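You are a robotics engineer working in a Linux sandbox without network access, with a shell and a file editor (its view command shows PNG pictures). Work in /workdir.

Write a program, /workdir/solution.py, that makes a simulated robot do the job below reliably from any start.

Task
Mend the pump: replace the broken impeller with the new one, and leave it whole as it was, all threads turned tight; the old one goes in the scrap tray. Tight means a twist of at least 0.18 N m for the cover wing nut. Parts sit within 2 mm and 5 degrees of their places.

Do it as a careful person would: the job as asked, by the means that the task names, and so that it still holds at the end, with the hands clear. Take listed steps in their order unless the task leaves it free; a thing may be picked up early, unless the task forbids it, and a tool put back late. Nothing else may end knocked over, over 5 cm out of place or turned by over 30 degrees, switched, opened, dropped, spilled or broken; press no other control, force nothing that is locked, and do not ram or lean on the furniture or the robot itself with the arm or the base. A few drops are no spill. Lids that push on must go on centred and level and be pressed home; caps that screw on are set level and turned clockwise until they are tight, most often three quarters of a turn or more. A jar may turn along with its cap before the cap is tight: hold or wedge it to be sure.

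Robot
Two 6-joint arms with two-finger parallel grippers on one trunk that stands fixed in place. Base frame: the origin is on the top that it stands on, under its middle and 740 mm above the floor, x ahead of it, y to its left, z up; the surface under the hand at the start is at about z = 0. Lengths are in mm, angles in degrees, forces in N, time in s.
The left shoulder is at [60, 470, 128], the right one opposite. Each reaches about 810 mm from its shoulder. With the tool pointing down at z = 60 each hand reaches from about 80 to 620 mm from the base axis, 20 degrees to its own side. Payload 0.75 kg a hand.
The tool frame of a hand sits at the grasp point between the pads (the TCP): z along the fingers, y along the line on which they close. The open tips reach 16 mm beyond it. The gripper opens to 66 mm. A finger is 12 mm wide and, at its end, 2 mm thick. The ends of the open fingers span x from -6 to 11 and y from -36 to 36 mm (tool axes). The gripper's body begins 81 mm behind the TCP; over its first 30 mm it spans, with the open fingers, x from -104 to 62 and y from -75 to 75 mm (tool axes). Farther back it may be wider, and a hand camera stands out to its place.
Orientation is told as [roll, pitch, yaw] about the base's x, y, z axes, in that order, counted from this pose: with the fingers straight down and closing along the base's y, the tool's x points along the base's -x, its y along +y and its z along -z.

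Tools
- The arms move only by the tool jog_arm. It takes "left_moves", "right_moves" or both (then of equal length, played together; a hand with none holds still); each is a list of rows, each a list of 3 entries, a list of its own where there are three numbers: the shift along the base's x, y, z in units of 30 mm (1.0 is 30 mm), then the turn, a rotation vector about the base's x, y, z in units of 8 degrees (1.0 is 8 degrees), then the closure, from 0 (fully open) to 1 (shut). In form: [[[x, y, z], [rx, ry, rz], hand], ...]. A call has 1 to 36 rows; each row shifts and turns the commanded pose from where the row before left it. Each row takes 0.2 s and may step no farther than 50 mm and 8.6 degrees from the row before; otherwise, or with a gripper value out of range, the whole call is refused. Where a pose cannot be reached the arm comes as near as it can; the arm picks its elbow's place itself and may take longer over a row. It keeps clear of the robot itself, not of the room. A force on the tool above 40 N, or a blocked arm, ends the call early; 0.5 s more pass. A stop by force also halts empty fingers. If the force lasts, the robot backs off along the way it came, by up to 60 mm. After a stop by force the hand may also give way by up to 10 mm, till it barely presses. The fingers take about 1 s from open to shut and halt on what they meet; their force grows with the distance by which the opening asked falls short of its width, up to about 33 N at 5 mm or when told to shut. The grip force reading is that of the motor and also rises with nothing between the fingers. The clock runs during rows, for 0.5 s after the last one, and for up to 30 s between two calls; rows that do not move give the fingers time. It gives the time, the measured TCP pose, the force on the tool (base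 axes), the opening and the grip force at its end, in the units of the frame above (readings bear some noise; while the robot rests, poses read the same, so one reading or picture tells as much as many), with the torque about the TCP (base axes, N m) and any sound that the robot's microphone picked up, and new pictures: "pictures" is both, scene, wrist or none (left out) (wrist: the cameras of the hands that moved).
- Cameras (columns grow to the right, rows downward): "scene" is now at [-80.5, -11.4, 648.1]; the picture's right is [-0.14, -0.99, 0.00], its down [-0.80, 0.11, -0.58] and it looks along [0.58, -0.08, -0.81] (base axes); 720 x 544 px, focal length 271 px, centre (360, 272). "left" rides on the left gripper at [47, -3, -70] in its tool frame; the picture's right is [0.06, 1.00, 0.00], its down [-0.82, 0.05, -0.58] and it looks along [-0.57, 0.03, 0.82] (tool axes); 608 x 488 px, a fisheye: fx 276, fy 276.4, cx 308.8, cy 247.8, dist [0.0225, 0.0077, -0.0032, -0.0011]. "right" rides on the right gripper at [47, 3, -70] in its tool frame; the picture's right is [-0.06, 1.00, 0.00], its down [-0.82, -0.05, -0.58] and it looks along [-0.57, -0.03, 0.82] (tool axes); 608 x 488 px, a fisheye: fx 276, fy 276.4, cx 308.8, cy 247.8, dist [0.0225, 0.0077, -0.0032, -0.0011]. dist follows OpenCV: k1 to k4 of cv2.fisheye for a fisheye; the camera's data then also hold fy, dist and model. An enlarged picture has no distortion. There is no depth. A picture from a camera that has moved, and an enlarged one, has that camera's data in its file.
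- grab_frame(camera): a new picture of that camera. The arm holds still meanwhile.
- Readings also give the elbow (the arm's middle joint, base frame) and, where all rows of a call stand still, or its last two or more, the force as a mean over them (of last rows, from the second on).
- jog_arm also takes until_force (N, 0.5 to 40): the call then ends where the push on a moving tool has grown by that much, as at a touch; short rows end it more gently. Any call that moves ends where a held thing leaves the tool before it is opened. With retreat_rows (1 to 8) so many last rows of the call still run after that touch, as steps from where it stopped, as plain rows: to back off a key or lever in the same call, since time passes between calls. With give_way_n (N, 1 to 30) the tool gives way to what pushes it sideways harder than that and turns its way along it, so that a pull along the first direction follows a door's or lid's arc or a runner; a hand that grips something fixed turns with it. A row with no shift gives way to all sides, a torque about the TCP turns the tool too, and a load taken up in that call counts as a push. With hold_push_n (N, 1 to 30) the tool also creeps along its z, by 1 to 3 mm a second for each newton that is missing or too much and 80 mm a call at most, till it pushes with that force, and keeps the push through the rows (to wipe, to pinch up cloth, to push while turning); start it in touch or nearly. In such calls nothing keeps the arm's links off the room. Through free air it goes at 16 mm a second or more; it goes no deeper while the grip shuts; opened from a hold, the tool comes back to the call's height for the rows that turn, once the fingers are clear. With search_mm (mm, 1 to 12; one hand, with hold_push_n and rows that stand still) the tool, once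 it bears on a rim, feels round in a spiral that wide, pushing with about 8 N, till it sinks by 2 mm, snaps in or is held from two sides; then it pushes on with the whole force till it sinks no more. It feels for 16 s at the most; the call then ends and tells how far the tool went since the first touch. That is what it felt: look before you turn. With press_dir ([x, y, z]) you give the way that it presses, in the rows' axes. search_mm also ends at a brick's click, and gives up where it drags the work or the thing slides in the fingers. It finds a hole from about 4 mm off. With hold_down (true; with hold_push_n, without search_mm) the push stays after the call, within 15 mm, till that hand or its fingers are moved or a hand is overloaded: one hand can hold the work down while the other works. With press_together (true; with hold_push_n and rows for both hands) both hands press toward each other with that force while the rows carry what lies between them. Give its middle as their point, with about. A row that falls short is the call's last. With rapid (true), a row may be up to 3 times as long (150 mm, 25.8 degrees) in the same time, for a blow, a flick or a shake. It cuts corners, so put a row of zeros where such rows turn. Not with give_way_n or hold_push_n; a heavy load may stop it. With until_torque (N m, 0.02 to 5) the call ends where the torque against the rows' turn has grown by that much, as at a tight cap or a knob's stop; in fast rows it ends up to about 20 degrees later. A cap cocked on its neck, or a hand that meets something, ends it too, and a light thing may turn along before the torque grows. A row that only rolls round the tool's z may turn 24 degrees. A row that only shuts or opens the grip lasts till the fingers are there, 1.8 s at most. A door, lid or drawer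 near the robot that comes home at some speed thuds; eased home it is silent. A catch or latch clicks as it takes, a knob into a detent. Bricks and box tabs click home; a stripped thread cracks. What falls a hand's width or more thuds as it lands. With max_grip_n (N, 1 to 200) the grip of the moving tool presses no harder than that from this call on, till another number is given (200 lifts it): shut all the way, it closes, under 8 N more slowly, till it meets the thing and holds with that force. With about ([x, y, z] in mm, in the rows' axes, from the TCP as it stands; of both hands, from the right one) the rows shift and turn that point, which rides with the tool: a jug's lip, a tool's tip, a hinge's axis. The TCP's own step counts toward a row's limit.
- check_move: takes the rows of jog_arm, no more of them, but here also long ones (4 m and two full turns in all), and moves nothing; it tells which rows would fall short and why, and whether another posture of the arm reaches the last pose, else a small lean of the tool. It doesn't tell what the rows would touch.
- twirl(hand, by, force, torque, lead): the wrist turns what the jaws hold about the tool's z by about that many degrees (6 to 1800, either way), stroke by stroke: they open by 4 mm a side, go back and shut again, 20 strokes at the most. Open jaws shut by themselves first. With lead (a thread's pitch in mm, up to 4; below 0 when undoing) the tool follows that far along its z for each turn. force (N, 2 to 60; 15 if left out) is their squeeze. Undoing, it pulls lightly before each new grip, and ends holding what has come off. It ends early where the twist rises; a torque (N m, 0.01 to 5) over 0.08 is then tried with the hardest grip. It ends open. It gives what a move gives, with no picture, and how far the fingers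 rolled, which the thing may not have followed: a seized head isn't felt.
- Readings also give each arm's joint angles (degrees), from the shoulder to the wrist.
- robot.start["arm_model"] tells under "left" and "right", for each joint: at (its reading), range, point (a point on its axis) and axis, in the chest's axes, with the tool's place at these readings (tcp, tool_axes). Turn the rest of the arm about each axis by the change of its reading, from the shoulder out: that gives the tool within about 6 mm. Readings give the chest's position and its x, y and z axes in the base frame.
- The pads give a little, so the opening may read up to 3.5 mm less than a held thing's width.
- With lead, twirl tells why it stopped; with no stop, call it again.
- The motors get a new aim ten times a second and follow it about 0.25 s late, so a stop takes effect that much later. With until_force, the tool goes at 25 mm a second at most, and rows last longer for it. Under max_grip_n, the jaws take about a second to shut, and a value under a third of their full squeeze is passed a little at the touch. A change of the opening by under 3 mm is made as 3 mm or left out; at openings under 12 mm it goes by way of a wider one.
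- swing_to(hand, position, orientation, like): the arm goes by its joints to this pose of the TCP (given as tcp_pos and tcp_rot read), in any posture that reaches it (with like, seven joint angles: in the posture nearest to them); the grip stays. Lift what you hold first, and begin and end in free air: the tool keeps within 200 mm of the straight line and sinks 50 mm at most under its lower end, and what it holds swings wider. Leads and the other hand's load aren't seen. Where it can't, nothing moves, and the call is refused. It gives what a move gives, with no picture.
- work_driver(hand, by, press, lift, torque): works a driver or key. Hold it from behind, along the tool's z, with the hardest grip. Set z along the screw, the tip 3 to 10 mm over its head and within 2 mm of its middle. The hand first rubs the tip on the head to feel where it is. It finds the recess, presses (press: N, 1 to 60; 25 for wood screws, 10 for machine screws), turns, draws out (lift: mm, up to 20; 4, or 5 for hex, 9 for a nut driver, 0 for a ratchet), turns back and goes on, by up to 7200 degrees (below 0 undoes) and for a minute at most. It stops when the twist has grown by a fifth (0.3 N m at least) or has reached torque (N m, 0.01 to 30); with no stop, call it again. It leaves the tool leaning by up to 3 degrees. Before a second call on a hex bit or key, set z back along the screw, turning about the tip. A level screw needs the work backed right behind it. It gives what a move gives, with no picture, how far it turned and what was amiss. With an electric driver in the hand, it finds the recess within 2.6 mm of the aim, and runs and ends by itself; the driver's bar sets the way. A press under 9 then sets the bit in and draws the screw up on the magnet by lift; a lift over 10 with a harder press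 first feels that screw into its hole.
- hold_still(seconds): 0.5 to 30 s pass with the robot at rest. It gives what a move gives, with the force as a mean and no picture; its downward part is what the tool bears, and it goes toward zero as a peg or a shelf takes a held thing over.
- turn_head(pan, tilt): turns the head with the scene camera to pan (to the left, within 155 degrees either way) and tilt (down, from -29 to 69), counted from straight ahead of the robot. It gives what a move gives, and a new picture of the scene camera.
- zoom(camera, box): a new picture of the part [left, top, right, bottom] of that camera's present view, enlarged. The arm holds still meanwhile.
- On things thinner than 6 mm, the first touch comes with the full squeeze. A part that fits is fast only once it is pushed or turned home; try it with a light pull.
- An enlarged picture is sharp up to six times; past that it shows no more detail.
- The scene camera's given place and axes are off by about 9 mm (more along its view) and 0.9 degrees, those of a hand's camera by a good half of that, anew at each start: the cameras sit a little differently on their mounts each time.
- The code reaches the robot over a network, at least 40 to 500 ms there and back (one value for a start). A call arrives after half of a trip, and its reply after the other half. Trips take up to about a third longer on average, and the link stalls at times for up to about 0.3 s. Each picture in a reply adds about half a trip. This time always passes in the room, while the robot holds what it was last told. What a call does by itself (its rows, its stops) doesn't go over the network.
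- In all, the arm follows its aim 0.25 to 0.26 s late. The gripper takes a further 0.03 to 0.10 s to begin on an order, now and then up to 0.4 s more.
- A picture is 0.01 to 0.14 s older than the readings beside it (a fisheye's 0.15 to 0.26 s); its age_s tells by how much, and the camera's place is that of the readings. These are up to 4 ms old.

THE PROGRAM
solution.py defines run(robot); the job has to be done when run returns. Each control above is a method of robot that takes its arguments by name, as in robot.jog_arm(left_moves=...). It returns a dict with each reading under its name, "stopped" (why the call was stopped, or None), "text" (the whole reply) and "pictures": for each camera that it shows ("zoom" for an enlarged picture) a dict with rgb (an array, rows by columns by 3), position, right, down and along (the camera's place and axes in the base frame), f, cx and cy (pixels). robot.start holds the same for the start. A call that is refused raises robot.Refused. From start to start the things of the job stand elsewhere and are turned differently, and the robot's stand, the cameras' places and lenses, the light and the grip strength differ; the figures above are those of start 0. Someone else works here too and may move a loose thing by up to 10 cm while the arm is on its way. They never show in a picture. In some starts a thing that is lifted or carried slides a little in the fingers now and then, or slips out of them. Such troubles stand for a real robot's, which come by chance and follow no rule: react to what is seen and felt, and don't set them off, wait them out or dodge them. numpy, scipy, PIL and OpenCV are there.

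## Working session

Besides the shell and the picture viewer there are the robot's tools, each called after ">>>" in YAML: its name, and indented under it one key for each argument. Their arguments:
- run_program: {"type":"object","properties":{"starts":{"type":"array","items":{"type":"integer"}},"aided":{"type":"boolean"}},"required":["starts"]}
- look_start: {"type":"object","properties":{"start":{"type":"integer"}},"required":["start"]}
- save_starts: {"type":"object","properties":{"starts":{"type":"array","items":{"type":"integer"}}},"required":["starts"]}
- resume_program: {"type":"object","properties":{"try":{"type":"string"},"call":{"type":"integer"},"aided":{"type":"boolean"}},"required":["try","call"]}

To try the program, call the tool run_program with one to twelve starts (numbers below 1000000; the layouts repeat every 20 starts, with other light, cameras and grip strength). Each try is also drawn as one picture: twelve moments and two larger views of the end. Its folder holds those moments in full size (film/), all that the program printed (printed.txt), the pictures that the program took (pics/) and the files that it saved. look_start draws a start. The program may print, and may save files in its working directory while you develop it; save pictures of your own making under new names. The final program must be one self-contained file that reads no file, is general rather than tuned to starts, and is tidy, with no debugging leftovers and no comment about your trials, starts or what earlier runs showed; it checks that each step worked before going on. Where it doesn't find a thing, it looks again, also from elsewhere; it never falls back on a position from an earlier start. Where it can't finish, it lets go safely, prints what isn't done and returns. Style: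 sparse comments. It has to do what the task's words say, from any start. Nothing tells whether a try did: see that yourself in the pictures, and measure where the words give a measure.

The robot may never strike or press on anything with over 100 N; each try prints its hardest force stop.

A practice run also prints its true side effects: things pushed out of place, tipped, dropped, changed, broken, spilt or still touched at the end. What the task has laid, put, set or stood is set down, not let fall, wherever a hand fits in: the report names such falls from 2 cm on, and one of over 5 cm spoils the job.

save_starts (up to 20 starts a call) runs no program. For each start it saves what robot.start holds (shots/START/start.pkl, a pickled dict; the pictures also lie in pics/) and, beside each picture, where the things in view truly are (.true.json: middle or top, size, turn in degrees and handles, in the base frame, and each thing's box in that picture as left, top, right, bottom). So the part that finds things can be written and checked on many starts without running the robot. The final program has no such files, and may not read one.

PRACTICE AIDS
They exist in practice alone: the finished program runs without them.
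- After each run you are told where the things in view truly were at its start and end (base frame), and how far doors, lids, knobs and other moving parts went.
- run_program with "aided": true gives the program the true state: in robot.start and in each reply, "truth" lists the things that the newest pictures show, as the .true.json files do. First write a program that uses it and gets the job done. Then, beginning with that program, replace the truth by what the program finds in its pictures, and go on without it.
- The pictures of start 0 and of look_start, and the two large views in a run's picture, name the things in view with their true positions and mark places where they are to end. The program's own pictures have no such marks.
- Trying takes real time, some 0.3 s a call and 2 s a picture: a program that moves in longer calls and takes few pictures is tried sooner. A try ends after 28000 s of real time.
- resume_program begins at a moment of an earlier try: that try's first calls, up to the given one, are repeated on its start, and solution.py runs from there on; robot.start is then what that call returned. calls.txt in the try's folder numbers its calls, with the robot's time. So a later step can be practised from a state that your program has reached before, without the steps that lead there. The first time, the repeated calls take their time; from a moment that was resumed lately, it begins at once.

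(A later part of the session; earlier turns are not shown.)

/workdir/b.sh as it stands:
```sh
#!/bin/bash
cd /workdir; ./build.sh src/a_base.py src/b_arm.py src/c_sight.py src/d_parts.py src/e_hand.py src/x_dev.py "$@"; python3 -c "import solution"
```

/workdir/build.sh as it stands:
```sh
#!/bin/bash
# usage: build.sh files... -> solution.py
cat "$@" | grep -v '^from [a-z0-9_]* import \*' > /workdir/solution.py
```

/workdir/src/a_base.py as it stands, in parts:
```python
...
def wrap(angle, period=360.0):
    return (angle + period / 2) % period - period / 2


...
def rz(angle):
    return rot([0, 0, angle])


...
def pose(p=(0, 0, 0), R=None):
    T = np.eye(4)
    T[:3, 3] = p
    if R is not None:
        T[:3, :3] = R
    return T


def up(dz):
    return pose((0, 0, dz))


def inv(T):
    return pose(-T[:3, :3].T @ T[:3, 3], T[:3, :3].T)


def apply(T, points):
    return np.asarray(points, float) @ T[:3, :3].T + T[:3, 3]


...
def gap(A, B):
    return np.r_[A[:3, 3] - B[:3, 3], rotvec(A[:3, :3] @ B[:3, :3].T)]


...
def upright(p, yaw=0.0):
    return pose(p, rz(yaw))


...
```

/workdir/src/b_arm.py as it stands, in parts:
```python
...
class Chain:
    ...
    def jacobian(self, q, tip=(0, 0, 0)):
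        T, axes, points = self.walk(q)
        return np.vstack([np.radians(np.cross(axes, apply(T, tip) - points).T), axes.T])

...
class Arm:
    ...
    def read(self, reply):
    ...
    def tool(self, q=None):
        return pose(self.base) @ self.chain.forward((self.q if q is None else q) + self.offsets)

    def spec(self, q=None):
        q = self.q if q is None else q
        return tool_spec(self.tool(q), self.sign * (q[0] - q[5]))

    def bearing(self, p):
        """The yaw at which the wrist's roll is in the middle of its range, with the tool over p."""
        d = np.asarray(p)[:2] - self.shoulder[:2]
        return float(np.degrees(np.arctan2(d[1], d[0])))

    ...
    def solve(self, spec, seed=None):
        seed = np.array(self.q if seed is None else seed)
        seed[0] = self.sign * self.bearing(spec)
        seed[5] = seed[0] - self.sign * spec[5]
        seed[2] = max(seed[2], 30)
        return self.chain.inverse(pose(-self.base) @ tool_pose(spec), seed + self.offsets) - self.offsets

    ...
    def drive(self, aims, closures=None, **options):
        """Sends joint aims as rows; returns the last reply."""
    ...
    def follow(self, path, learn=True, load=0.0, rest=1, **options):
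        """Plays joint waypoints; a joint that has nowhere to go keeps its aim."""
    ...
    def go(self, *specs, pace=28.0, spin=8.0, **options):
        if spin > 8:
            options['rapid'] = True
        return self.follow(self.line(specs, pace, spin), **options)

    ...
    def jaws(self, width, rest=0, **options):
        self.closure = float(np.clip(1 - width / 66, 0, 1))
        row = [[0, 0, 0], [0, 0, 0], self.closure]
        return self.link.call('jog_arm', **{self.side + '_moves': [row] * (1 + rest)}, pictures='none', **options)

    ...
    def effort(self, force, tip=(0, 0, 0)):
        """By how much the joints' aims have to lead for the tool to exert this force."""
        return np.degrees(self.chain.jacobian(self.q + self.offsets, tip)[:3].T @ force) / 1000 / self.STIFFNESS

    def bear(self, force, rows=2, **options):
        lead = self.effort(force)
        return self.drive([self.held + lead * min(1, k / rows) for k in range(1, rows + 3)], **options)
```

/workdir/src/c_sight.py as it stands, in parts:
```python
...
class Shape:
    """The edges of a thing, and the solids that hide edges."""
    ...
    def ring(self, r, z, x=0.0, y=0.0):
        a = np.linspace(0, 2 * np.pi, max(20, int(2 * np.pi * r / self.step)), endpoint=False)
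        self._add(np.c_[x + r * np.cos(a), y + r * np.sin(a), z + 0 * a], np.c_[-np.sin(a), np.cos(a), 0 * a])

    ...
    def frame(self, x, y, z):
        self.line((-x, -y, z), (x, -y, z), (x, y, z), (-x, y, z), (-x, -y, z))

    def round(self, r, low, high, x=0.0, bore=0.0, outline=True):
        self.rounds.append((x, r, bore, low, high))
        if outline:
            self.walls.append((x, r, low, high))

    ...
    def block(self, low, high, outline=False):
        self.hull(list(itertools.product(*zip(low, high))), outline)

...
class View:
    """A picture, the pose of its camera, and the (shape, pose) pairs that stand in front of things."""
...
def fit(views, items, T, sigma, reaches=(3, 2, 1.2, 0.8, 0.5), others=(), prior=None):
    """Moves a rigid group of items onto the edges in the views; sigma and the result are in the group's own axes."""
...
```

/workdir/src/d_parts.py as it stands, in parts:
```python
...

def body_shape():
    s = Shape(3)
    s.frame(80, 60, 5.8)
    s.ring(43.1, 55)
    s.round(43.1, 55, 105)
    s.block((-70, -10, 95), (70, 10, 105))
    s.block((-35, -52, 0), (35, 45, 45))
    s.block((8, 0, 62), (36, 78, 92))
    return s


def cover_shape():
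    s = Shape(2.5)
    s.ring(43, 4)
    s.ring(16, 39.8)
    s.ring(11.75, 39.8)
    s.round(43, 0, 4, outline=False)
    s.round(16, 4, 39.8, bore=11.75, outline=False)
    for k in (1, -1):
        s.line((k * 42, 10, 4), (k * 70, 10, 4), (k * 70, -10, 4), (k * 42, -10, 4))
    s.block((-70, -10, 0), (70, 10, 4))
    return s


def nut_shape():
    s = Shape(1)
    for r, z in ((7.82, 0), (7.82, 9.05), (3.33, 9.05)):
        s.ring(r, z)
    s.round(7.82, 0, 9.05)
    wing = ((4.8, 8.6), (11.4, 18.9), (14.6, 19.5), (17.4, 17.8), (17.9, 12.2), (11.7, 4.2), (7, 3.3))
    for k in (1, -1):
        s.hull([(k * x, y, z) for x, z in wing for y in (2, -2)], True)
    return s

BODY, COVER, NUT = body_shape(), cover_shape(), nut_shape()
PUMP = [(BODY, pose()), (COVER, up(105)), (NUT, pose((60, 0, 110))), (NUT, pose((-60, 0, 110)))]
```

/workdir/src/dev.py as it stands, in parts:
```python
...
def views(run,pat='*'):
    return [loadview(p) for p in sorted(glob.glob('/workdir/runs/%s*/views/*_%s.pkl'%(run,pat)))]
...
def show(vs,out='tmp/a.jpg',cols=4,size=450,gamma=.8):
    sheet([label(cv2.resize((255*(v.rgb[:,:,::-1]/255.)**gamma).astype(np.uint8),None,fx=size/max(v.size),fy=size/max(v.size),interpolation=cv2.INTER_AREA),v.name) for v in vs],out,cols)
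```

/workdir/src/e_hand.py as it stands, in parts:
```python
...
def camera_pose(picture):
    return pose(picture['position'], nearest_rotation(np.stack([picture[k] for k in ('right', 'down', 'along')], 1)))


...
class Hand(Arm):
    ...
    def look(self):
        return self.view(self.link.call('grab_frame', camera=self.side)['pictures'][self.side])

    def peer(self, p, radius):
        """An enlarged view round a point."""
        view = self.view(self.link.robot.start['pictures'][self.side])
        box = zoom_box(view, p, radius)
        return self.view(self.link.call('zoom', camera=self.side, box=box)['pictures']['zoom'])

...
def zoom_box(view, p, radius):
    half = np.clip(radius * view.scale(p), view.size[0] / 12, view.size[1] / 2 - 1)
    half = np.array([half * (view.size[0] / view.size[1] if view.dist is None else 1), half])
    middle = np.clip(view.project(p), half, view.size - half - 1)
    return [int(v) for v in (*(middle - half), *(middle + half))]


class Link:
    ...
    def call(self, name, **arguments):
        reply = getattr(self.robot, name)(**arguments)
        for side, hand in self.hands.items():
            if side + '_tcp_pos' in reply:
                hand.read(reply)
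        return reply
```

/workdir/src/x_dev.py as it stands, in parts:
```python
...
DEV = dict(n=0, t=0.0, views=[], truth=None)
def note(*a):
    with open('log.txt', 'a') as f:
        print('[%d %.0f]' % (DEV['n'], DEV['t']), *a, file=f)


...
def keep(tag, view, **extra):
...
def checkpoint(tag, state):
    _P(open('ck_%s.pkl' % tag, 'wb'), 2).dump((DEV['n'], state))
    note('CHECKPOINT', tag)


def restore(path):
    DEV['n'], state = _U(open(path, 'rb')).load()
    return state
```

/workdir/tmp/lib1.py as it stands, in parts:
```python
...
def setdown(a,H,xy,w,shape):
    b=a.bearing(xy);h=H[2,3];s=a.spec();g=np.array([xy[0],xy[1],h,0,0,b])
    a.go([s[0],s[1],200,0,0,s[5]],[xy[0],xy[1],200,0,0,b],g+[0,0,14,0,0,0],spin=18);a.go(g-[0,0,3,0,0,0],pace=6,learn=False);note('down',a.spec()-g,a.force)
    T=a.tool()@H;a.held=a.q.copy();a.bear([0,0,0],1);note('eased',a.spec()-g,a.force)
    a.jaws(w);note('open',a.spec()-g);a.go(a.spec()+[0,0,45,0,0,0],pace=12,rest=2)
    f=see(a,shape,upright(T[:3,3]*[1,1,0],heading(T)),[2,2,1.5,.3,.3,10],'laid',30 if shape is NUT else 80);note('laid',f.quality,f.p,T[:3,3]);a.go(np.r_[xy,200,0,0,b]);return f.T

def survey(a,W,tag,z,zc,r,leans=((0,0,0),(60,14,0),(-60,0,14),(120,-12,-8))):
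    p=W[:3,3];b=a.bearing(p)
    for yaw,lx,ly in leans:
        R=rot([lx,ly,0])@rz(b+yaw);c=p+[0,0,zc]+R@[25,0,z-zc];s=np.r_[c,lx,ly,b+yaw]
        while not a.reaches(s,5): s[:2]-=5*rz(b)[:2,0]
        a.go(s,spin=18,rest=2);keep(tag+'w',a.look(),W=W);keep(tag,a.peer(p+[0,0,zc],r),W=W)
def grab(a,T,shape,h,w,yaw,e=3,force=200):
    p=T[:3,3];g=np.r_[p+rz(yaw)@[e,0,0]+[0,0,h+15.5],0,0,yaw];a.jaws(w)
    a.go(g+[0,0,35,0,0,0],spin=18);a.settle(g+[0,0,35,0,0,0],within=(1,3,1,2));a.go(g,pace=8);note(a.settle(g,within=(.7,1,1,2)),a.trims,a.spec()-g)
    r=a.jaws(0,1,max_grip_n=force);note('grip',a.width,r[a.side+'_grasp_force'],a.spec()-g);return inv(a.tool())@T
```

View /workdir/tmp/a.jpg

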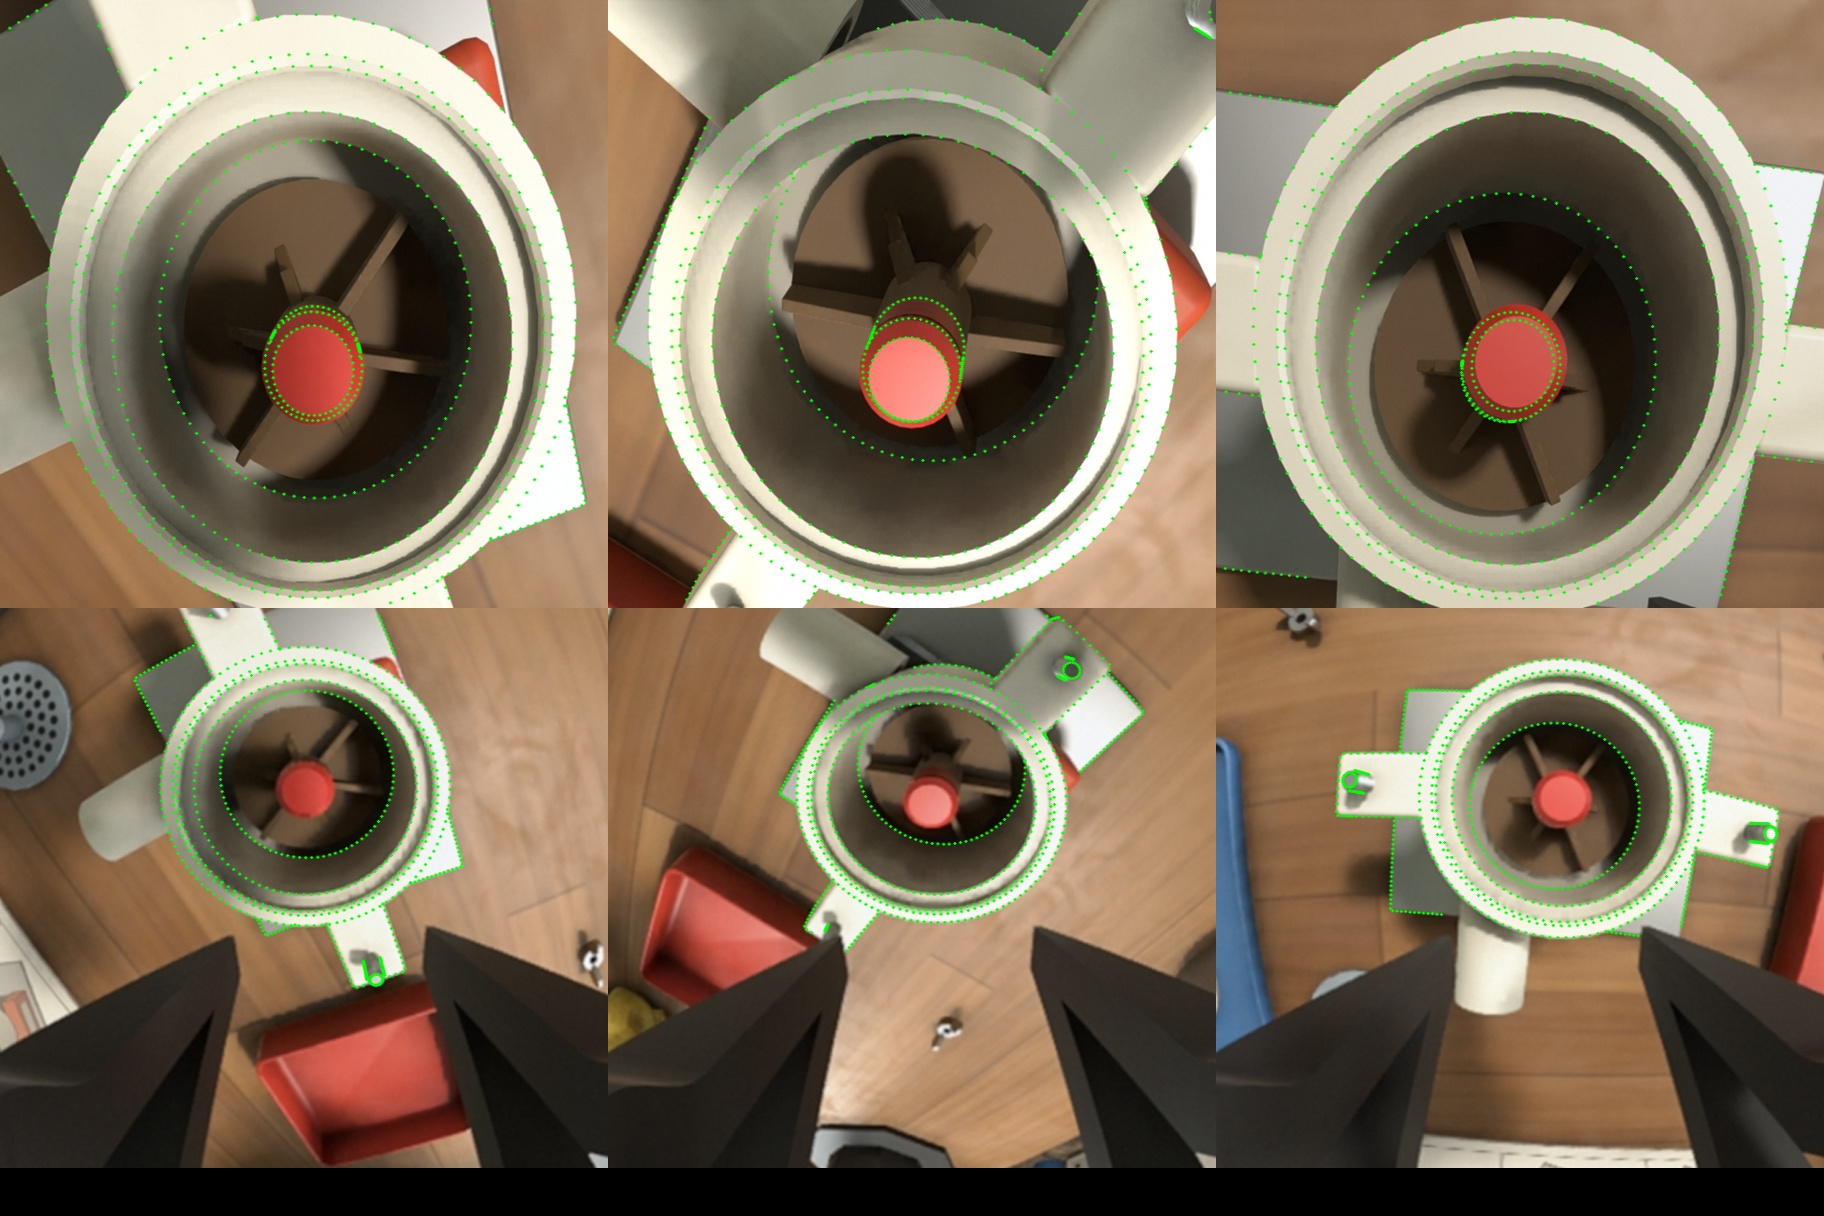

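```bash
cd /workdir && python3 - <<'E'
s=open('src/d_parts.py').read()
a=s.index('def body_shape');b=s.index('def cover_shape')
s=s[:a]+'''def body_shape():
    s = Shape(2.5)
    s.frame(79.8, 59.7, 6.3)
    for r, z in ((42.95, 56), (42.95, 105), (39.15, 105), (38.1, 104), (33.85, 100), (33.85, 58.2)):
        s.ring(r, z)
    s.round(42.95, 56, 100, bore=33.85)
    s.round(42.95, 100, 105, bore=38.4, outline=False)
    s.round(42.95, 56, 58.2, outline=False)
    for k in (1, -1):
        s.block((k * 41, -9.9, 90), (k * 69.9, 9.9, 103.8), True)
    s.block((-35, -52, 0), (35, 45, 45))
    s.block((10, 33, 62), (36, 78, 92))
    return s


def studs_shape():
    s = Shape(0.7)
    for x in (60, -60):
        s.ring(2.06, 118.2, x)
        s.round(2.95, 105, 117.2, x)
    return s


def cap_shape():
    s = Shape(1)
    for r, z in ((7, 14), (8.95, 12.5), (8.95, 0)):
        s.ring(r, z)
    s.round(8.95, 0, 12.5)
    return s


'''+s[b:]
s=s.replace("BODY, COVER, NUT = body_shape(), cover_shape(), nut_shape()","BODY, STUDS, COVER, NUT, CAP = body_shape(), studs_shape(), cover_shape(), nut_shape(), cap_shape()")
open('src/d_parts.py','w').write(s)
E
cat > tmp/e12.py <<'E'
OPEN=[(BODY,pose()),(STUDS,pose())]
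def pumpfit(a,W,items=OPEN,tag='pump'):
    v=keep(tag,a.look(),W=W,tool=a.tool());f=fit([v],items,W,[4,4,1,.3,.3,3]);note('pump',f.quality,gap(f.T@up(100),W@up(100)));return f.T
def run(robot):
    L,W,N1,N2,C,S=restore('/workdir/runs/014_start3/ck_screen.pkl');L.robot._robot=robot
    a=L.hands['right'];p=W[:3,3];b=a.bearing(p);y0=b
    a.go([p[0],p[1],150,0,0,y0],spin=18,rest=2);W=pumpfit(a,W)
    H=grab(a,W@up(84),CAP,3,28,y0);keep('capheld',a.look(),W=W,tool=a.tool());s0=a.spec()
    for F in (6,9,12,15,18,21,24,28,32):
        r=a.bear([0,0,F],1);note('pull',F,a.spec()-s0,a.force,a.width)
        if a.spec()[2]-s0[2]>6:
            v=keep('pull',a.look(),W=W,tool=a.tool());f=max((fit([v],OPEN,T,[4,4,20,3,3,3]) for T in (W,up(a.spec()[2]-s0[2])@W)),key=lambda f:f.quality);note(f.quality,gap(f.T,W));break
    if f.p[2]>2:
        a.bear([0,0,0],3);print(open('log.txt').read());return
    a.held=a.q.copy();a.go(np.r_[s0[:2],170,0,0,y0],rest=2);keep('capheldz',a.peer(apply(a.tool()@H,[0,0,10]),25),W=W,tool=a.tool())
    K=setdown(a,H,(130,-30),34,NUT)
    survey(a,K,'caplaid',70,10,20,((0,0,0),(70,24,0)))
    survey(a,W,'shaft',160,85,32,((0,0,0),(60,14,0),(-60,0,14)))
    checkpoint('cap',(L,W,N1,N2,C,S,K))
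    a.go([p[0],p[1],150,0,0,y0],spin=18,rest=2);W=pumpfit(a,W)
    H=grab(a,W@up(60),CAP,16,26,y0);keep('oldheld',a.look(),W=W,tool=a.tool())
    for dz in (8,15,40):
        a.go(a.spec()+[0,0,dz,0,0,0],pace=8,rest=2);note('lift',a.spec(),a.force,a.width)
    keep('oldheldz',a.peer(apply(a.tool()@H,[0,0,10]),35),W=W,tool=a.tool())
    O=setdown(a,H,(410,10),34,NUT)
    survey(a,O,'oldlaid',85,10,35,((0,0,0),(70,24,0)))
    survey(a,W,'empty',160,80,32,((0,0,0),(60,14,0),(-60,0,14)))
    N=upright((369,-256,4),-89)
    survey(a,N,'new',85,10,35,((0,0,0),(70,24,0),(-50,0,20)))
    checkpoint('old',(L,W,N1,N2,C,S,K,O))
    print(open('log.txt').read())
E
./b.sh tmp/lib1.py tmp/e12.py
```

```text
(no output)
```

>>> resume_program:
  try: "014_start3"
  call: 235
  aided: true

```text
start 3: the program ran to its end; ended at 416 s after 17 calls; force stops 0; side effects: impeller cap is still touched; picture: runs/015_start3/film.png
truly, at the start (base frame, mm): drain pump middle [276.0, -11.0, 59.0], turned -95.0 degrees; new impeller middle [369.0, -256.0, 16.0], turned -89.0 degrees; lint screen middle [267.0, -10.0, 112.0], turned -95.0 degrees; pump cover middle [267.0, -10.0, 125.0], turned -95.0 degrees; cover wing nut middle [272.0, 49.0, 120.0], turned -95.0 degrees; cover wing nut middle [262.0, -70.0, 120.0], turned -95.0 degrees; scrap tray top [324.0, 196.0, 4.0], turned -95.0 degrees; scrap tray middle [324.0, 196.0, 18.0], turned -95.0 degrees; drain pump leaflet middle [576.0, -41.0, 133.0], turned -94.0 degrees; blue parts tray middle [325.0, -307.0, 8.0], turned -89.0 degrees; yellow t-shirt middle [436.0, 437.0, 34.0], its own corners (two of the hem, then the upper outer ends) [[437.0, 368.0, 2.0], [437.0, 424.0, 1.0], [530.0, 465.0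, 1.0], [355.0, 378.0, 5.0]], the middle of its top edge [442.0, 528.0, 2.0], 21% lying open
truly, at the end (base frame, mm): drain pump middle [278.0, -12.0, 59.0], turned -94.0 degrees; new impeller middle [369.0, -256.0, 16.0], turned -89.0 degrees; lint screen middle [396.0, -122.0, 12.0], turned -115.0 degrees; pump cover middle [124.0, -272.0, 20.0], turned -20.0 degrees; shaft cap middle [269.0, -12.0, 91.0], turned -92.0 degrees; cover wing nut middle [148.0, 172.0, 10.0], turned -95.0 degrees; cover wing nut middle [149.0, -149.0, 10.0], turned 52.0 degrees; broken impeller middle [269.0, -12.0, 72.0], turned -94.0 degrees; scrap tray top [324.0, 196.0, 4.0], turned -95.0 degrees; scrap tray middle [324.0, 196.0, 18.0], turned -95.0 degrees; yellow t-shirt middle [436.0, 437.0, 34.0], its own corners (two of the hem, then the upper outer ends) [[437.0, 368.0, 2.0], [437.0, 424.0, 1.0], [530.0, 465.0, 1.0], [355.0, 378.0, 5.0]], the middle of its top edge [442.0, 528.0, 2.0], 21% lying open; drain pump leaflet middle [576.0, -41.0, 133.0], turned -94.0 degrees; blue parts tray middle [325.0, -307.0, 8.0], turned -89.0 degrees
[237 399] pump 0.803894297635605 [-0.03 -0.46 -0.45 -0.02  0.24 -0.09]
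[243 406] 0.6173550601654125 1 [-0.35 -0.25 -0.39  0.17  0.23  0.02]
[244 407] grip 16.4 32.9 [ 0.26 -0.88 -1.28  0.02  0.29 -0.07]
[246 409] pull 6 [-0.15  0.17 -0.12  0.08  0.09  0.02] [ 4.27  7.75 -7.52] 16.4
[247 410] pull 9 [-0.39  0.24  0.1   0.09  0.08  0.03] [  2.24   4.07 -15.48] 16.4
[248 411] pull 12 [-0.53  0.9   0.71  0.26  0.15  0.02] [  1.54   2.65 -18.26] 16.4
[249 413] pull 15 [-0.49  1.17  1.34  0.38  0.11  0.02] [  2.04   4.15 -20.4 ] 16.4
[250 414] pull 18 [ 0.84  3.87  7.45  0.98 -0.15  0.02] [  2.66   5.23 -22.2 ] 16.4
[251 414] 0.3288590604026846 [ 2.54  3.43  6.36  2.33 -1.69  0.28]
```

```bash
cd /workdir; python3 -c "
import sys;sys.path.insert(0,'src')
from dev import *
V=views('015');print([v.name for v in V]);show([v for v in V if v.name[-1]!='w' or v.name[-4:]=='_new'][1:],cols=5,size=380)"
```

```text
['0237_pump', '0245_capheld', '0251_pull']
```

View /workdir/tmp/a.jpg

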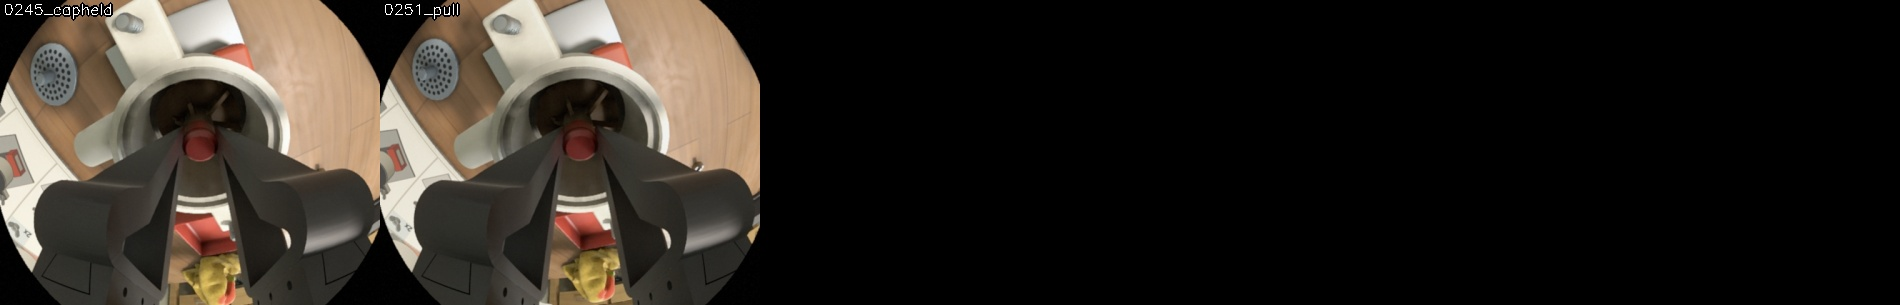

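```bash
cd /workdir && python3 - <<'E'
s=open('tmp/e12.py').read()
open('tmp/lib1.py','a').write('\n'+s[:s.index('def run(robot)')])
E
cat > tmp/e13.py <<'E'
def run(robot):
    L,W,N1,N2,C,S=restore('/workdir/runs/014_start3/ck_screen.pkl');L.robot._robot=robot
    a=L.hands['right'];p=W[:3,3];b=a.bearing(p);y0=b
    a.go([p[0],p[1],150,0,0,y0],spin=18,rest=2);W=pumpfit(a,W)
    H=grab(a,W@up(84),CAP,3,28,y0,e=1);s0=a.spec();checkpoint('capheld',(L,W,N1,N2,C,S,H))
    a.bear([0,0,13],2);note('pull',a.spec()-s0,a.force,a.moment);q=a.held+a.effort([0,0,13])
    def tell(t): note(t,a.spec()-s0,a.force,a.moment);return a.spec()[2]-s0[2]>7
    for ang in (10,-10,25,-25,0):
        a.drive([q+np.r_[0,0,0,0,0,ang]]*3)
        if tell('twist %d'%ang): break
    else:
      keep('tw',a.look(),W=W)
      J=a.chain.jacobian(a.q)
      for d in ((4,0),(-4,0),(0,4),(0,-4),(9,0),(-9,0),(0,9),(0,-9),(0,0)):
        w=rz(y0)@[d[0],d[1],0]
        a.drive([q+np.linalg.solve(J,np.r_[0,0,0,w])]*3)
        if tell('rock %d %d'%d): break
    keep('end',a.look(),W=W)
    a.bear([0,0,0],3)
    print(open('log.txt').read())
E
./b.sh tmp/lib1.py tmp/e13.py
```

```text
(no output)
```

>>> resume_program:
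  try: "014_start3"
  call: 235
  aided: false

```text
start 3: the program ran to its end; ended at 417 s after 14 calls; force stops 0; side effects: impeller cap is still touched; picture: runs/016_start3/film.png
truly, at the start (base frame, mm): drain pump middle [276.0, -11.0, 59.0], turned -95.0 degrees; new impeller middle [369.0, -256.0, 16.0], turned -89.0 degrees; lint screen middle [267.0, -10.0, 112.0], turned -95.0 degrees; pump cover middle [267.0, -10.0, 125.0], turned -95.0 degrees; cover wing nut middle [272.0, 49.0, 120.0], turned -95.0 degrees; cover wing nut middle [262.0, -70.0, 120.0], turned -95.0 degrees; scrap tray top [324.0, 196.0, 4.0], turned -95.0 degrees; scrap tray middle [324.0, 196.0, 18.0], turned -95.0 degrees; drain pump leaflet middle [576.0, -41.0, 133.0], turned -94.0 degrees; blue parts tray middle [325.0, -307.0, 8.0], turned -89.0 degrees; yellow t-shirt middle [436.0, 437.0, 34.0], its own corners (two of the hem, then the upper outer ends) [[437.0, 368.0, 2.0], [437.0, 424.0, 1.0], [530.0, 465.0, 1.0], [355.0, 378.0, 5.0]], the middle of its top edge [442.0, 528.0, 2.0], 21% lying open
truly, at the end (base frame, mm): drain pump middle [279.0, -11.0, 59.0], turned -94.0 degrees; new impeller middle [369.0, -256.0, 16.0], turned -89.0 degrees; lint screen middle [396.0, -122.0, 12.0], turned -115.0 degrees; pump cover middle [124.0, -272.0, 20.0], turned -20.0 degrees; shaft cap middle [270.0, -11.0, 91.0], turned -96.0 degrees; cover wing nut middle [148.0, 172.0, 10.0], turned -95.0 degrees; cover wing nut middle [149.0, -149.0, 10.0], turned 52.0 degrees; broken impeller middle [270.0, -11.0, 72.0], turned -94.0 degrees; scrap tray top [324.0, 196.0, 4.0], turned -95.0 degrees; scrap tray middle [324.0, 196.0, 18.0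], turned -95.0 degrees; yellow t-shirt middle [436.0, 437.0, 34.0], its own corners (two of the hem, then the upper outer ends) [[437.0, 368.0, 2.0], [437.0, 424.0, 1.0], [530.0, 465.0, 1.0], [355.0, 378.0, 5.0]], the middle of its top edge [442.0, 528.0, 2.0], 21% lying open; drain pump leaflet middle [576.0, -41.0, 133.0], turned -94.0 degrees; blue parts tray middle [325.0, -307.0, 8.0], turned -89.0 degrees
[237 399] pump 0.8094575799721836 [ 0.15 -0.48 -0.33  0.    0.24 -0.08]
[241 404] 0.7528064261330517 1 [-0.5  -0.16 -0.27  0.4   0.29  0.16]
[242 405] grip 16.6 33.1 [ 0.24 -0.32 -0.16  0.47  0.26  0.07]
[242 405] CHECKPOINT capheld
[243 407] pull [ 1.03  2.7   4.8   0.48 -0.43  0.08] [ -1.86  -5.06 -19.92] [0.22 0.02 0.03]
[244 408] twist 10 [ 1.12  2.98  5.63  0.58 -0.48 -9.72] [  2.41   5.56 -16.83] [-0.12  0.12  0.03]
[245 410] twist -10 [ 0.35  3.56  6.23  0.78 -0.29  9.8 ] [  1.13   3.87 -17.15] [-0.09  0.   -0.01]
[246 412] twist 25 [  2.42   3.1    3.89   0.81  -1.02 -25.01] [  9.73  18.74 -13.05] [-0.13  0.11  0.03]
[247 414] twist -25 [ 0.55  2.96  7.16  0.81 -0.21 24.57] [ -2.49  -4.72 -20.23] [ 0.07 -0.06 -0.02]
```

```bash
cd /workdir; python3 -c "
import sys;sys.path.insert(0,'src')
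from dev import *
V=views('016');show(V,cols=3,size=500)"
```

```text
(no output)
```

View /workdir/tmp/a.jpg

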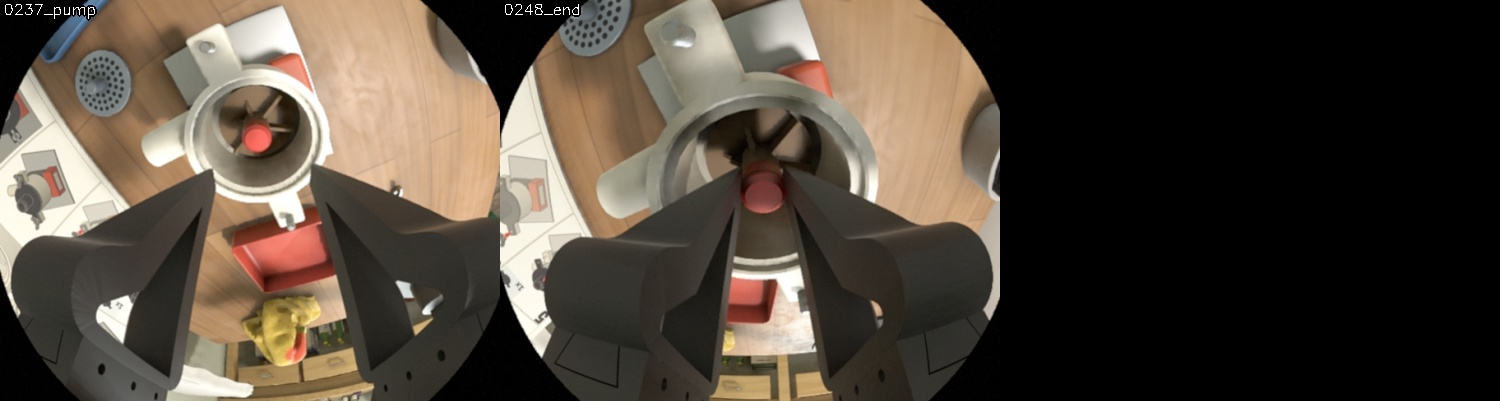

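```bash
cd /workdir && cat >> tmp/lib1.py <<'E'

def brace_plan(h,W):
    c=W[:3,3];best=None
    for side in np.arange(-24,25,4.):
        b=h.bearing(c);n=rz(b)[:,1];u=rz(b)[:,0];p=c+side*n-u*np.sqrt(41**2-side**2)
        loc=apply(inv(W),p);lever=min(1-abs(loc[0])/80,1-abs(loc[1])/60)
        studs=apply(W,[[60,0,0],[-60,0,0]])-p;clear=min(abs(s@n) if s@u<10 else 99 for s in studs)
        if clear>21 and (best is None or lever-abs(side)/200>best[0]): best=(lever-abs(side)/200,p)
    return best[1]+[0,0,105]
def brace_q(h,p,tip=(11.5,0,4)):
    def res(x):
        T=h.tool(np.r_[x[:3],0,x[3],-h.offsets[5]-h.offsets[3]]);return np.r_[apply(T,tip)-p,200*(T[2,2]+np.sin(np.radians(13)))]
    x=least_squares(res,[h.sign*h.bearing(p),-20,120,-40]).x;return np.r_[x[:3],0,x[3],-h.offsets[5]-h.offsets[3]]
def jpath(q0,q1,step=5):
    n=int(np.abs(q1-q0).max()/step)+1;return [q0+(q1-q0)*k/n for k in range(1,n+1)]
E
cat > tmp/e14.py <<'E'
def run(robot):
    L,W,N1,N2,C,S=restore('/workdir/runs/014_start3/ck_screen.pkl');L.robot._robot=robot
    a=L.hands['right'];h=L.hands['left'];p=W[:3,3];b=a.bearing(p);y0=b+wrap(h.bearing(p)-b)
    a.go([p[0],p[1],150,0,0,y0],spin=18,rest=2);W=pumpfit(a,W)
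    c=brace_plan(h,W);u=rz(h.bearing(c))[:,0];h.jaws(0);tip=(11.5,0,4)
    q2=brace_q(h,c-u*60+[0,0,70]);q1=brace_q(h,c+[0,0,25]);q0=brace_q(h,c);note(h.q,q2,q1,q0)
    def scene(tag):
        sc=View(robot_start['pictures']['scene'],camera_pose(robot_start['pictures']['scene']))
        r=L.call('zoom',camera='scene',box=zoom_box(sc,p+[0,60,150],230));keep(tag,View(r['pictures']['zoom'],sc.T))
    robot_start=L.robot.start
    P=jpath(h.q,q2)
    for k in range(0,len(P),7):
        h.follow(P[k:k+7],learn=False);note('to',P[k:k+7][-1],h.q,DEV['last']['text'][:150] if 0 else '')
    h.follow(jpath(h.q,q1,2));note(h.q-q1,apply(h.tool(),tip)-c);keep('holder',h.look(),W=W);scene('s1')
    h.follow(jpath(h.q,brace_q(h,c-[0,0,4]),1),learn=False);note('touch',h.q-q0,apply(h.tool(),tip)-c,h.force)
    h.held=h.q.copy();lead=h.effort([0,0,-24],tip);h.drive([h.held+lead*k/4 for k in (1,2,3,4,4)]);note('press',lead,apply(h.tool(),tip)-c,h.force)
    W=pumpfit(a,W)
    H=grab(a,W@up(84),CAP,3,28,y0,e=2);s0=a.spec();scene('s2');note(h.force)
    for F in (10,14,17,20,23,26,29,32):
        r=a.bear([0,0,F],1);note('pull',F,a.spec()-s0,a.force,a.width,'|',apply(h.tool(),tip)-c,h.force)
        if a.spec()[2]-s0[2]>10: break
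    keep('pull',a.look(),W=W,tool=a.tool());scene('s3')
    print(open('log.txt').read())
    if a.spec()[2]-s0[2]<20: return
    a.held=a.q.copy();a.go(np.r_[s0[:2],170,0,0,y0],rest=2)
    h.drive([h.held+lead*k/3 for k in (2,1,0)]);h.follow(jpath(h.q,q1,2)+jpath(q1,q2),learn=False);h.follow(jpath(h.q,h.solve([260,330,220,0,0,-30],[0,0,85,0,90,0])));note(h.spec(),h.q)
    keep('capheldz',a.peer(apply(a.tool()@H,[0,0,10]),25),W=W,tool=a.tool())
    K=setdown(a,H,(130,-30),34,NUT)
    survey(a,K,'caplaid',70,10,20,((0,0,0),(70,24,0)))
    survey(a,W,'shaft',160,85,32,((0,0,0),(60,14,0),(-60,0,14)))
    checkpoint('cap',(L,W,N1,N2,C,S,K));y0=b
    a.go([p[0],p[1],150,0,0,y0],spin=18,rest=2);W=pumpfit(a,W)
    H=grab(a,W@up(60),CAP,16,26,y0);keep('oldheld',a.look(),W=W,tool=a.tool())
    for dz in (8,15,40):
        a.go(a.spec()+[0,0,dz,0,0,0],pace=8,rest=2);note('lift',a.spec(),a.force,a.width)
    keep('oldheldz',a.peer(apply(a.tool()@H,[0,0,10]),35),W=W,tool=a.tool())
    O=setdown(a,H,(410,10),34,NUT)
    survey(a,O,'oldlaid',85,10,35,((0,0,0),(70,24,0)))
    survey(a,W,'empty',160,80,32,((0,0,0),(60,14,0),(-60,0,14)))
    N=upright((369,-256,4),-89)
    survey(a,N,'new',85,10,35,((0,0,0),(70,24,0),(-50,0,20)))
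    checkpoint('old',(L,W,N1,N2,C,S,K,O))
    print(open('log.txt').read()[-1500:])
E
./b.sh tmp/lib1.py tmp/e14.py
```

```text
(no output)
```

>>> resume_program:
  try: "014_start3"
  call: 235
  aided: false

```text
start 3: the program ran to its end; ended at 529 s after 109 calls; force stops 4, the hardest at 53 N; side effects: none; picture: runs/017_start3/film.png
truly, at the start (base frame, mm): drain pump middle [276.0, -11.0, 59.0], turned -95.0 degrees; new impeller middle [369.0, -256.0, 16.0], turned -89.0 degrees; lint screen middle [267.0, -10.0, 112.0], turned -95.0 degrees; pump cover middle [267.0, -10.0, 125.0], turned -95.0 degrees; cover wing nut middle [272.0, 49.0, 120.0], turned -95.0 degrees; cover wing nut middle [262.0, -70.0, 120.0], turned -95.0 degrees; scrap tray top [324.0, 196.0, 4.0], turned -95.0 degrees; scrap tray middle [324.0, 196.0, 18.0], turned -95.0 degrees; drain pump leaflet middle [576.0, -41.0, 133.0], turned -94.0 degrees; blue parts tray middle [325.0, -307.0, 8.0], turned -89.0 degrees; yellow t-shirt middle [436.0, 437.0, 34.0], its own corners (two of the hem, then the upper outer ends) [[437.0, 368.0, 2.0], [437.0, 424.0, 1.0], [530.0, 465.0, 1.0], [355.0, 378.0, 5.0]], the middle of its top edge [442.0, 528.0, 2.0], 21% lying open
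truly, at the end (base frame, mm): drain pump middle [398.0, 4.0, 59.0], turned -87.0 degrees; new impeller middle [369.0, -256.0, 16.0], turned -89.0 degrees; lint screen middle [424.0, -109.0, 12.0], turned -102.0 degrees; pump cover middle [124.0, -272.0, 20.0], turned -20.0 degrees; shaft cap middle [129.0, -27.0, 7.0], turned 54.0 degrees; cover wing nut middle [148.0, 172.0, 10.0], turned -95.0 degrees; cover wing nut middle [149.0, -149.0, 10.0], turned 52.0 degrees; broken impeller middle [389.0, 4.0, 72.0], turned -122.0 degrees; scrap tray top [324.0, 196.0, 4.0], turned -95.0 degrees; blue parts tray middle [325.0, -307.0, 8.0], turned -89.0 degrees; scrap tray middle [324.0, 196.0, 18.0], turned -95.0 degrees; drain pump leaflet middle [576.0, -41.0, 133.0], turned -94.0 degrees; yellow t-shirt middle [436.0, 437.0, 34.0], its own corners (two of the hem, then the upper outer ends) [[437.0, 368.0, 2.0], [437.0, 424.0, 1.0], [530.0, 465.0, 1.0], [355.0, 378.0, 5.0]], the middle of its top edge [442.0, 528.0, 2.0], 21% lying open
e from after the stop); the commanded pose is now the measured one
[247 417] press [ 0.    6.45  2.36 -0.1  10.47 -0.02] [ 2.52 -0.34 -0.89] [ 0.7 -0.1  1.8]
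[248 417] pump 0.7120786516853933 [-0.01 -0.05 -0.01  0.1  -0.03  0.04]
[255 426] 1.0647190004195692 3 [-0.04 -0.74  0.27  0.1  -0.48 -0.01]
[256 427] grip 16.6 32.9 [ 0.07 -0.42  0.58  0.22 -0.52 -0.01]
[257 427] [0.32 0.66 1.23]
[258 428] pull 10 [0.1  0.45 0.5  0.11 0.01 0.03] [ -2.75  -5.58 -16.37] 16.6 | [ 1.67 -0.94 -0.41] [0.02 0.56 1.33]
[259 430] pull 14 [ 0.99  1.47  1.68  0.33 -0.17  0.03] [ -1.31  -2.83 -20.27] 16.6 | [ 1.67 -1.05 -0.11] [0.28 0.79 1.9 ]
[260 431] pull 17 [ 1.19  2.09  3.12  0.49 -0.22  0.03] [  1.32   3.17 -22.23] 16.6 | [ 1.84 -1.23  0.6 ] [0.11 0.52 2.81]
[261 432] pull 20 [ 2.07  2.51  3.94  0.66 -0.38  0.02] [  4.62   8.22 -23.54] 16.6 | [ 2.03 -1.26  1.  ] [0.3 1.  3. ]
[262 433] pull 23 [ 5.13  7.06 55.87  6.12 -2.97 -0.08] [  1.7    2.58 -16.65] 16.6 | [ 2.12 -1.3   1.53] [-0.17  0.86  2.13]

73 453] open [-0.14  3.63 -0.7   2.36 -0.34 -0.69]
[275 455] laid 0.16666666666666666 [129.28 -30.62   1.8 ] [129.43 -30.73  -0.78]
[291 470] CHECKPOINT cap
[293 472] pump 0.2562893081761006 [ 0.1  -0.01 -0.75  0.12 -0.12  0.82]
[307 488] 8.896197042817136 10 [ 0.43  0.28  8.9   0.61 -0.56 -0.16]
[308 489] STOPPED jog_arm stopped in row 1 (right hand): the force on the tool passed its limit at 49 N (the readings are from after the stop); the commanded pose is now the measured one
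[308 489] grip 13.5 0.1 [ 6.58 -2.12  9.12  0.63 -0.79 -0.22]
[310 491] lift [277.46  -8.61 108.14   0.54  -0.77  65.34] [ -4.31  -9.32 -19.32] 5.7
[311 492] lift [277.72  -7.2  122.66   0.51  -0.75  65.57] [ -4.52  -8.92 -19.41] 5.7
[312 495] lift [279.32  -3.69 156.98  -0.27  -0.37  65.98] [-10.05 -20.03 -20.  ] 5.7
[315 501] STOPPED jog_arm stopped in row 9 (right hand): the force on the tool passed its limit at 40 N (the readings are from after the stop); the commanded pose is now the measured one
[315 501] down [  1.92 -18.53  62.44   3.34  -3.72  -0.9 ] [ 9.9 14.2  8.4]
[316 502] eased [  1.93 -18.52  62.46   3.36  -3.74  -0.9 ] [10.43 13.27  8.14]
[317 504] open [  3.7  -19.59  61.47   3.35  -3.86  -1.09]
[319 505] laid 0.08152173913043478 [406.08  -5.6    0.06] [406.15  -5.4   62.09]
[321 509] STOPPED jog_arm stopped in row 5 (right hand): the force on the tool passed its limit at 45 N (the readings are from after the stop); the commanded pose is now the measured one
[344 528] CHECKPOINT old
```

```bash
cd /workdir; python3 -c "
import sys;sys.path.insert(0,'src')
from dev import *
V=views('017');print([v.name for v in V]);show(V[1:7],cols=3,size=600)"
```

```text
['0237_pump', '0244_holder', '0245_s1', '0248_pump', '0257_s2', '0263_pull', '0264_s3', '0269_capheldz', '0275_laid', '0278_caplaidw', '0279_caplaid', '0281_caplaidw', '0282_caplaid', '0284_shaftw', '0285_shaft', '0287_shaftw', '0288_shaft', '0290_shaftw', '0291_shaft', '0293_pump', '0309_oldheld', '0313_oldheldz', '0319_laid', '0322_oldlaidw', '0323_oldlaid', '0325_oldlaidw', '0326_oldlaid', '0328_emptyw', '0329_empty', '0331_emptyw', '0332_empty', '0334_emptyw', '0335_empty', '0337_neww', '0338_new', '0340_neww', '0341_new', '0343_neww', '0344_new']
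```

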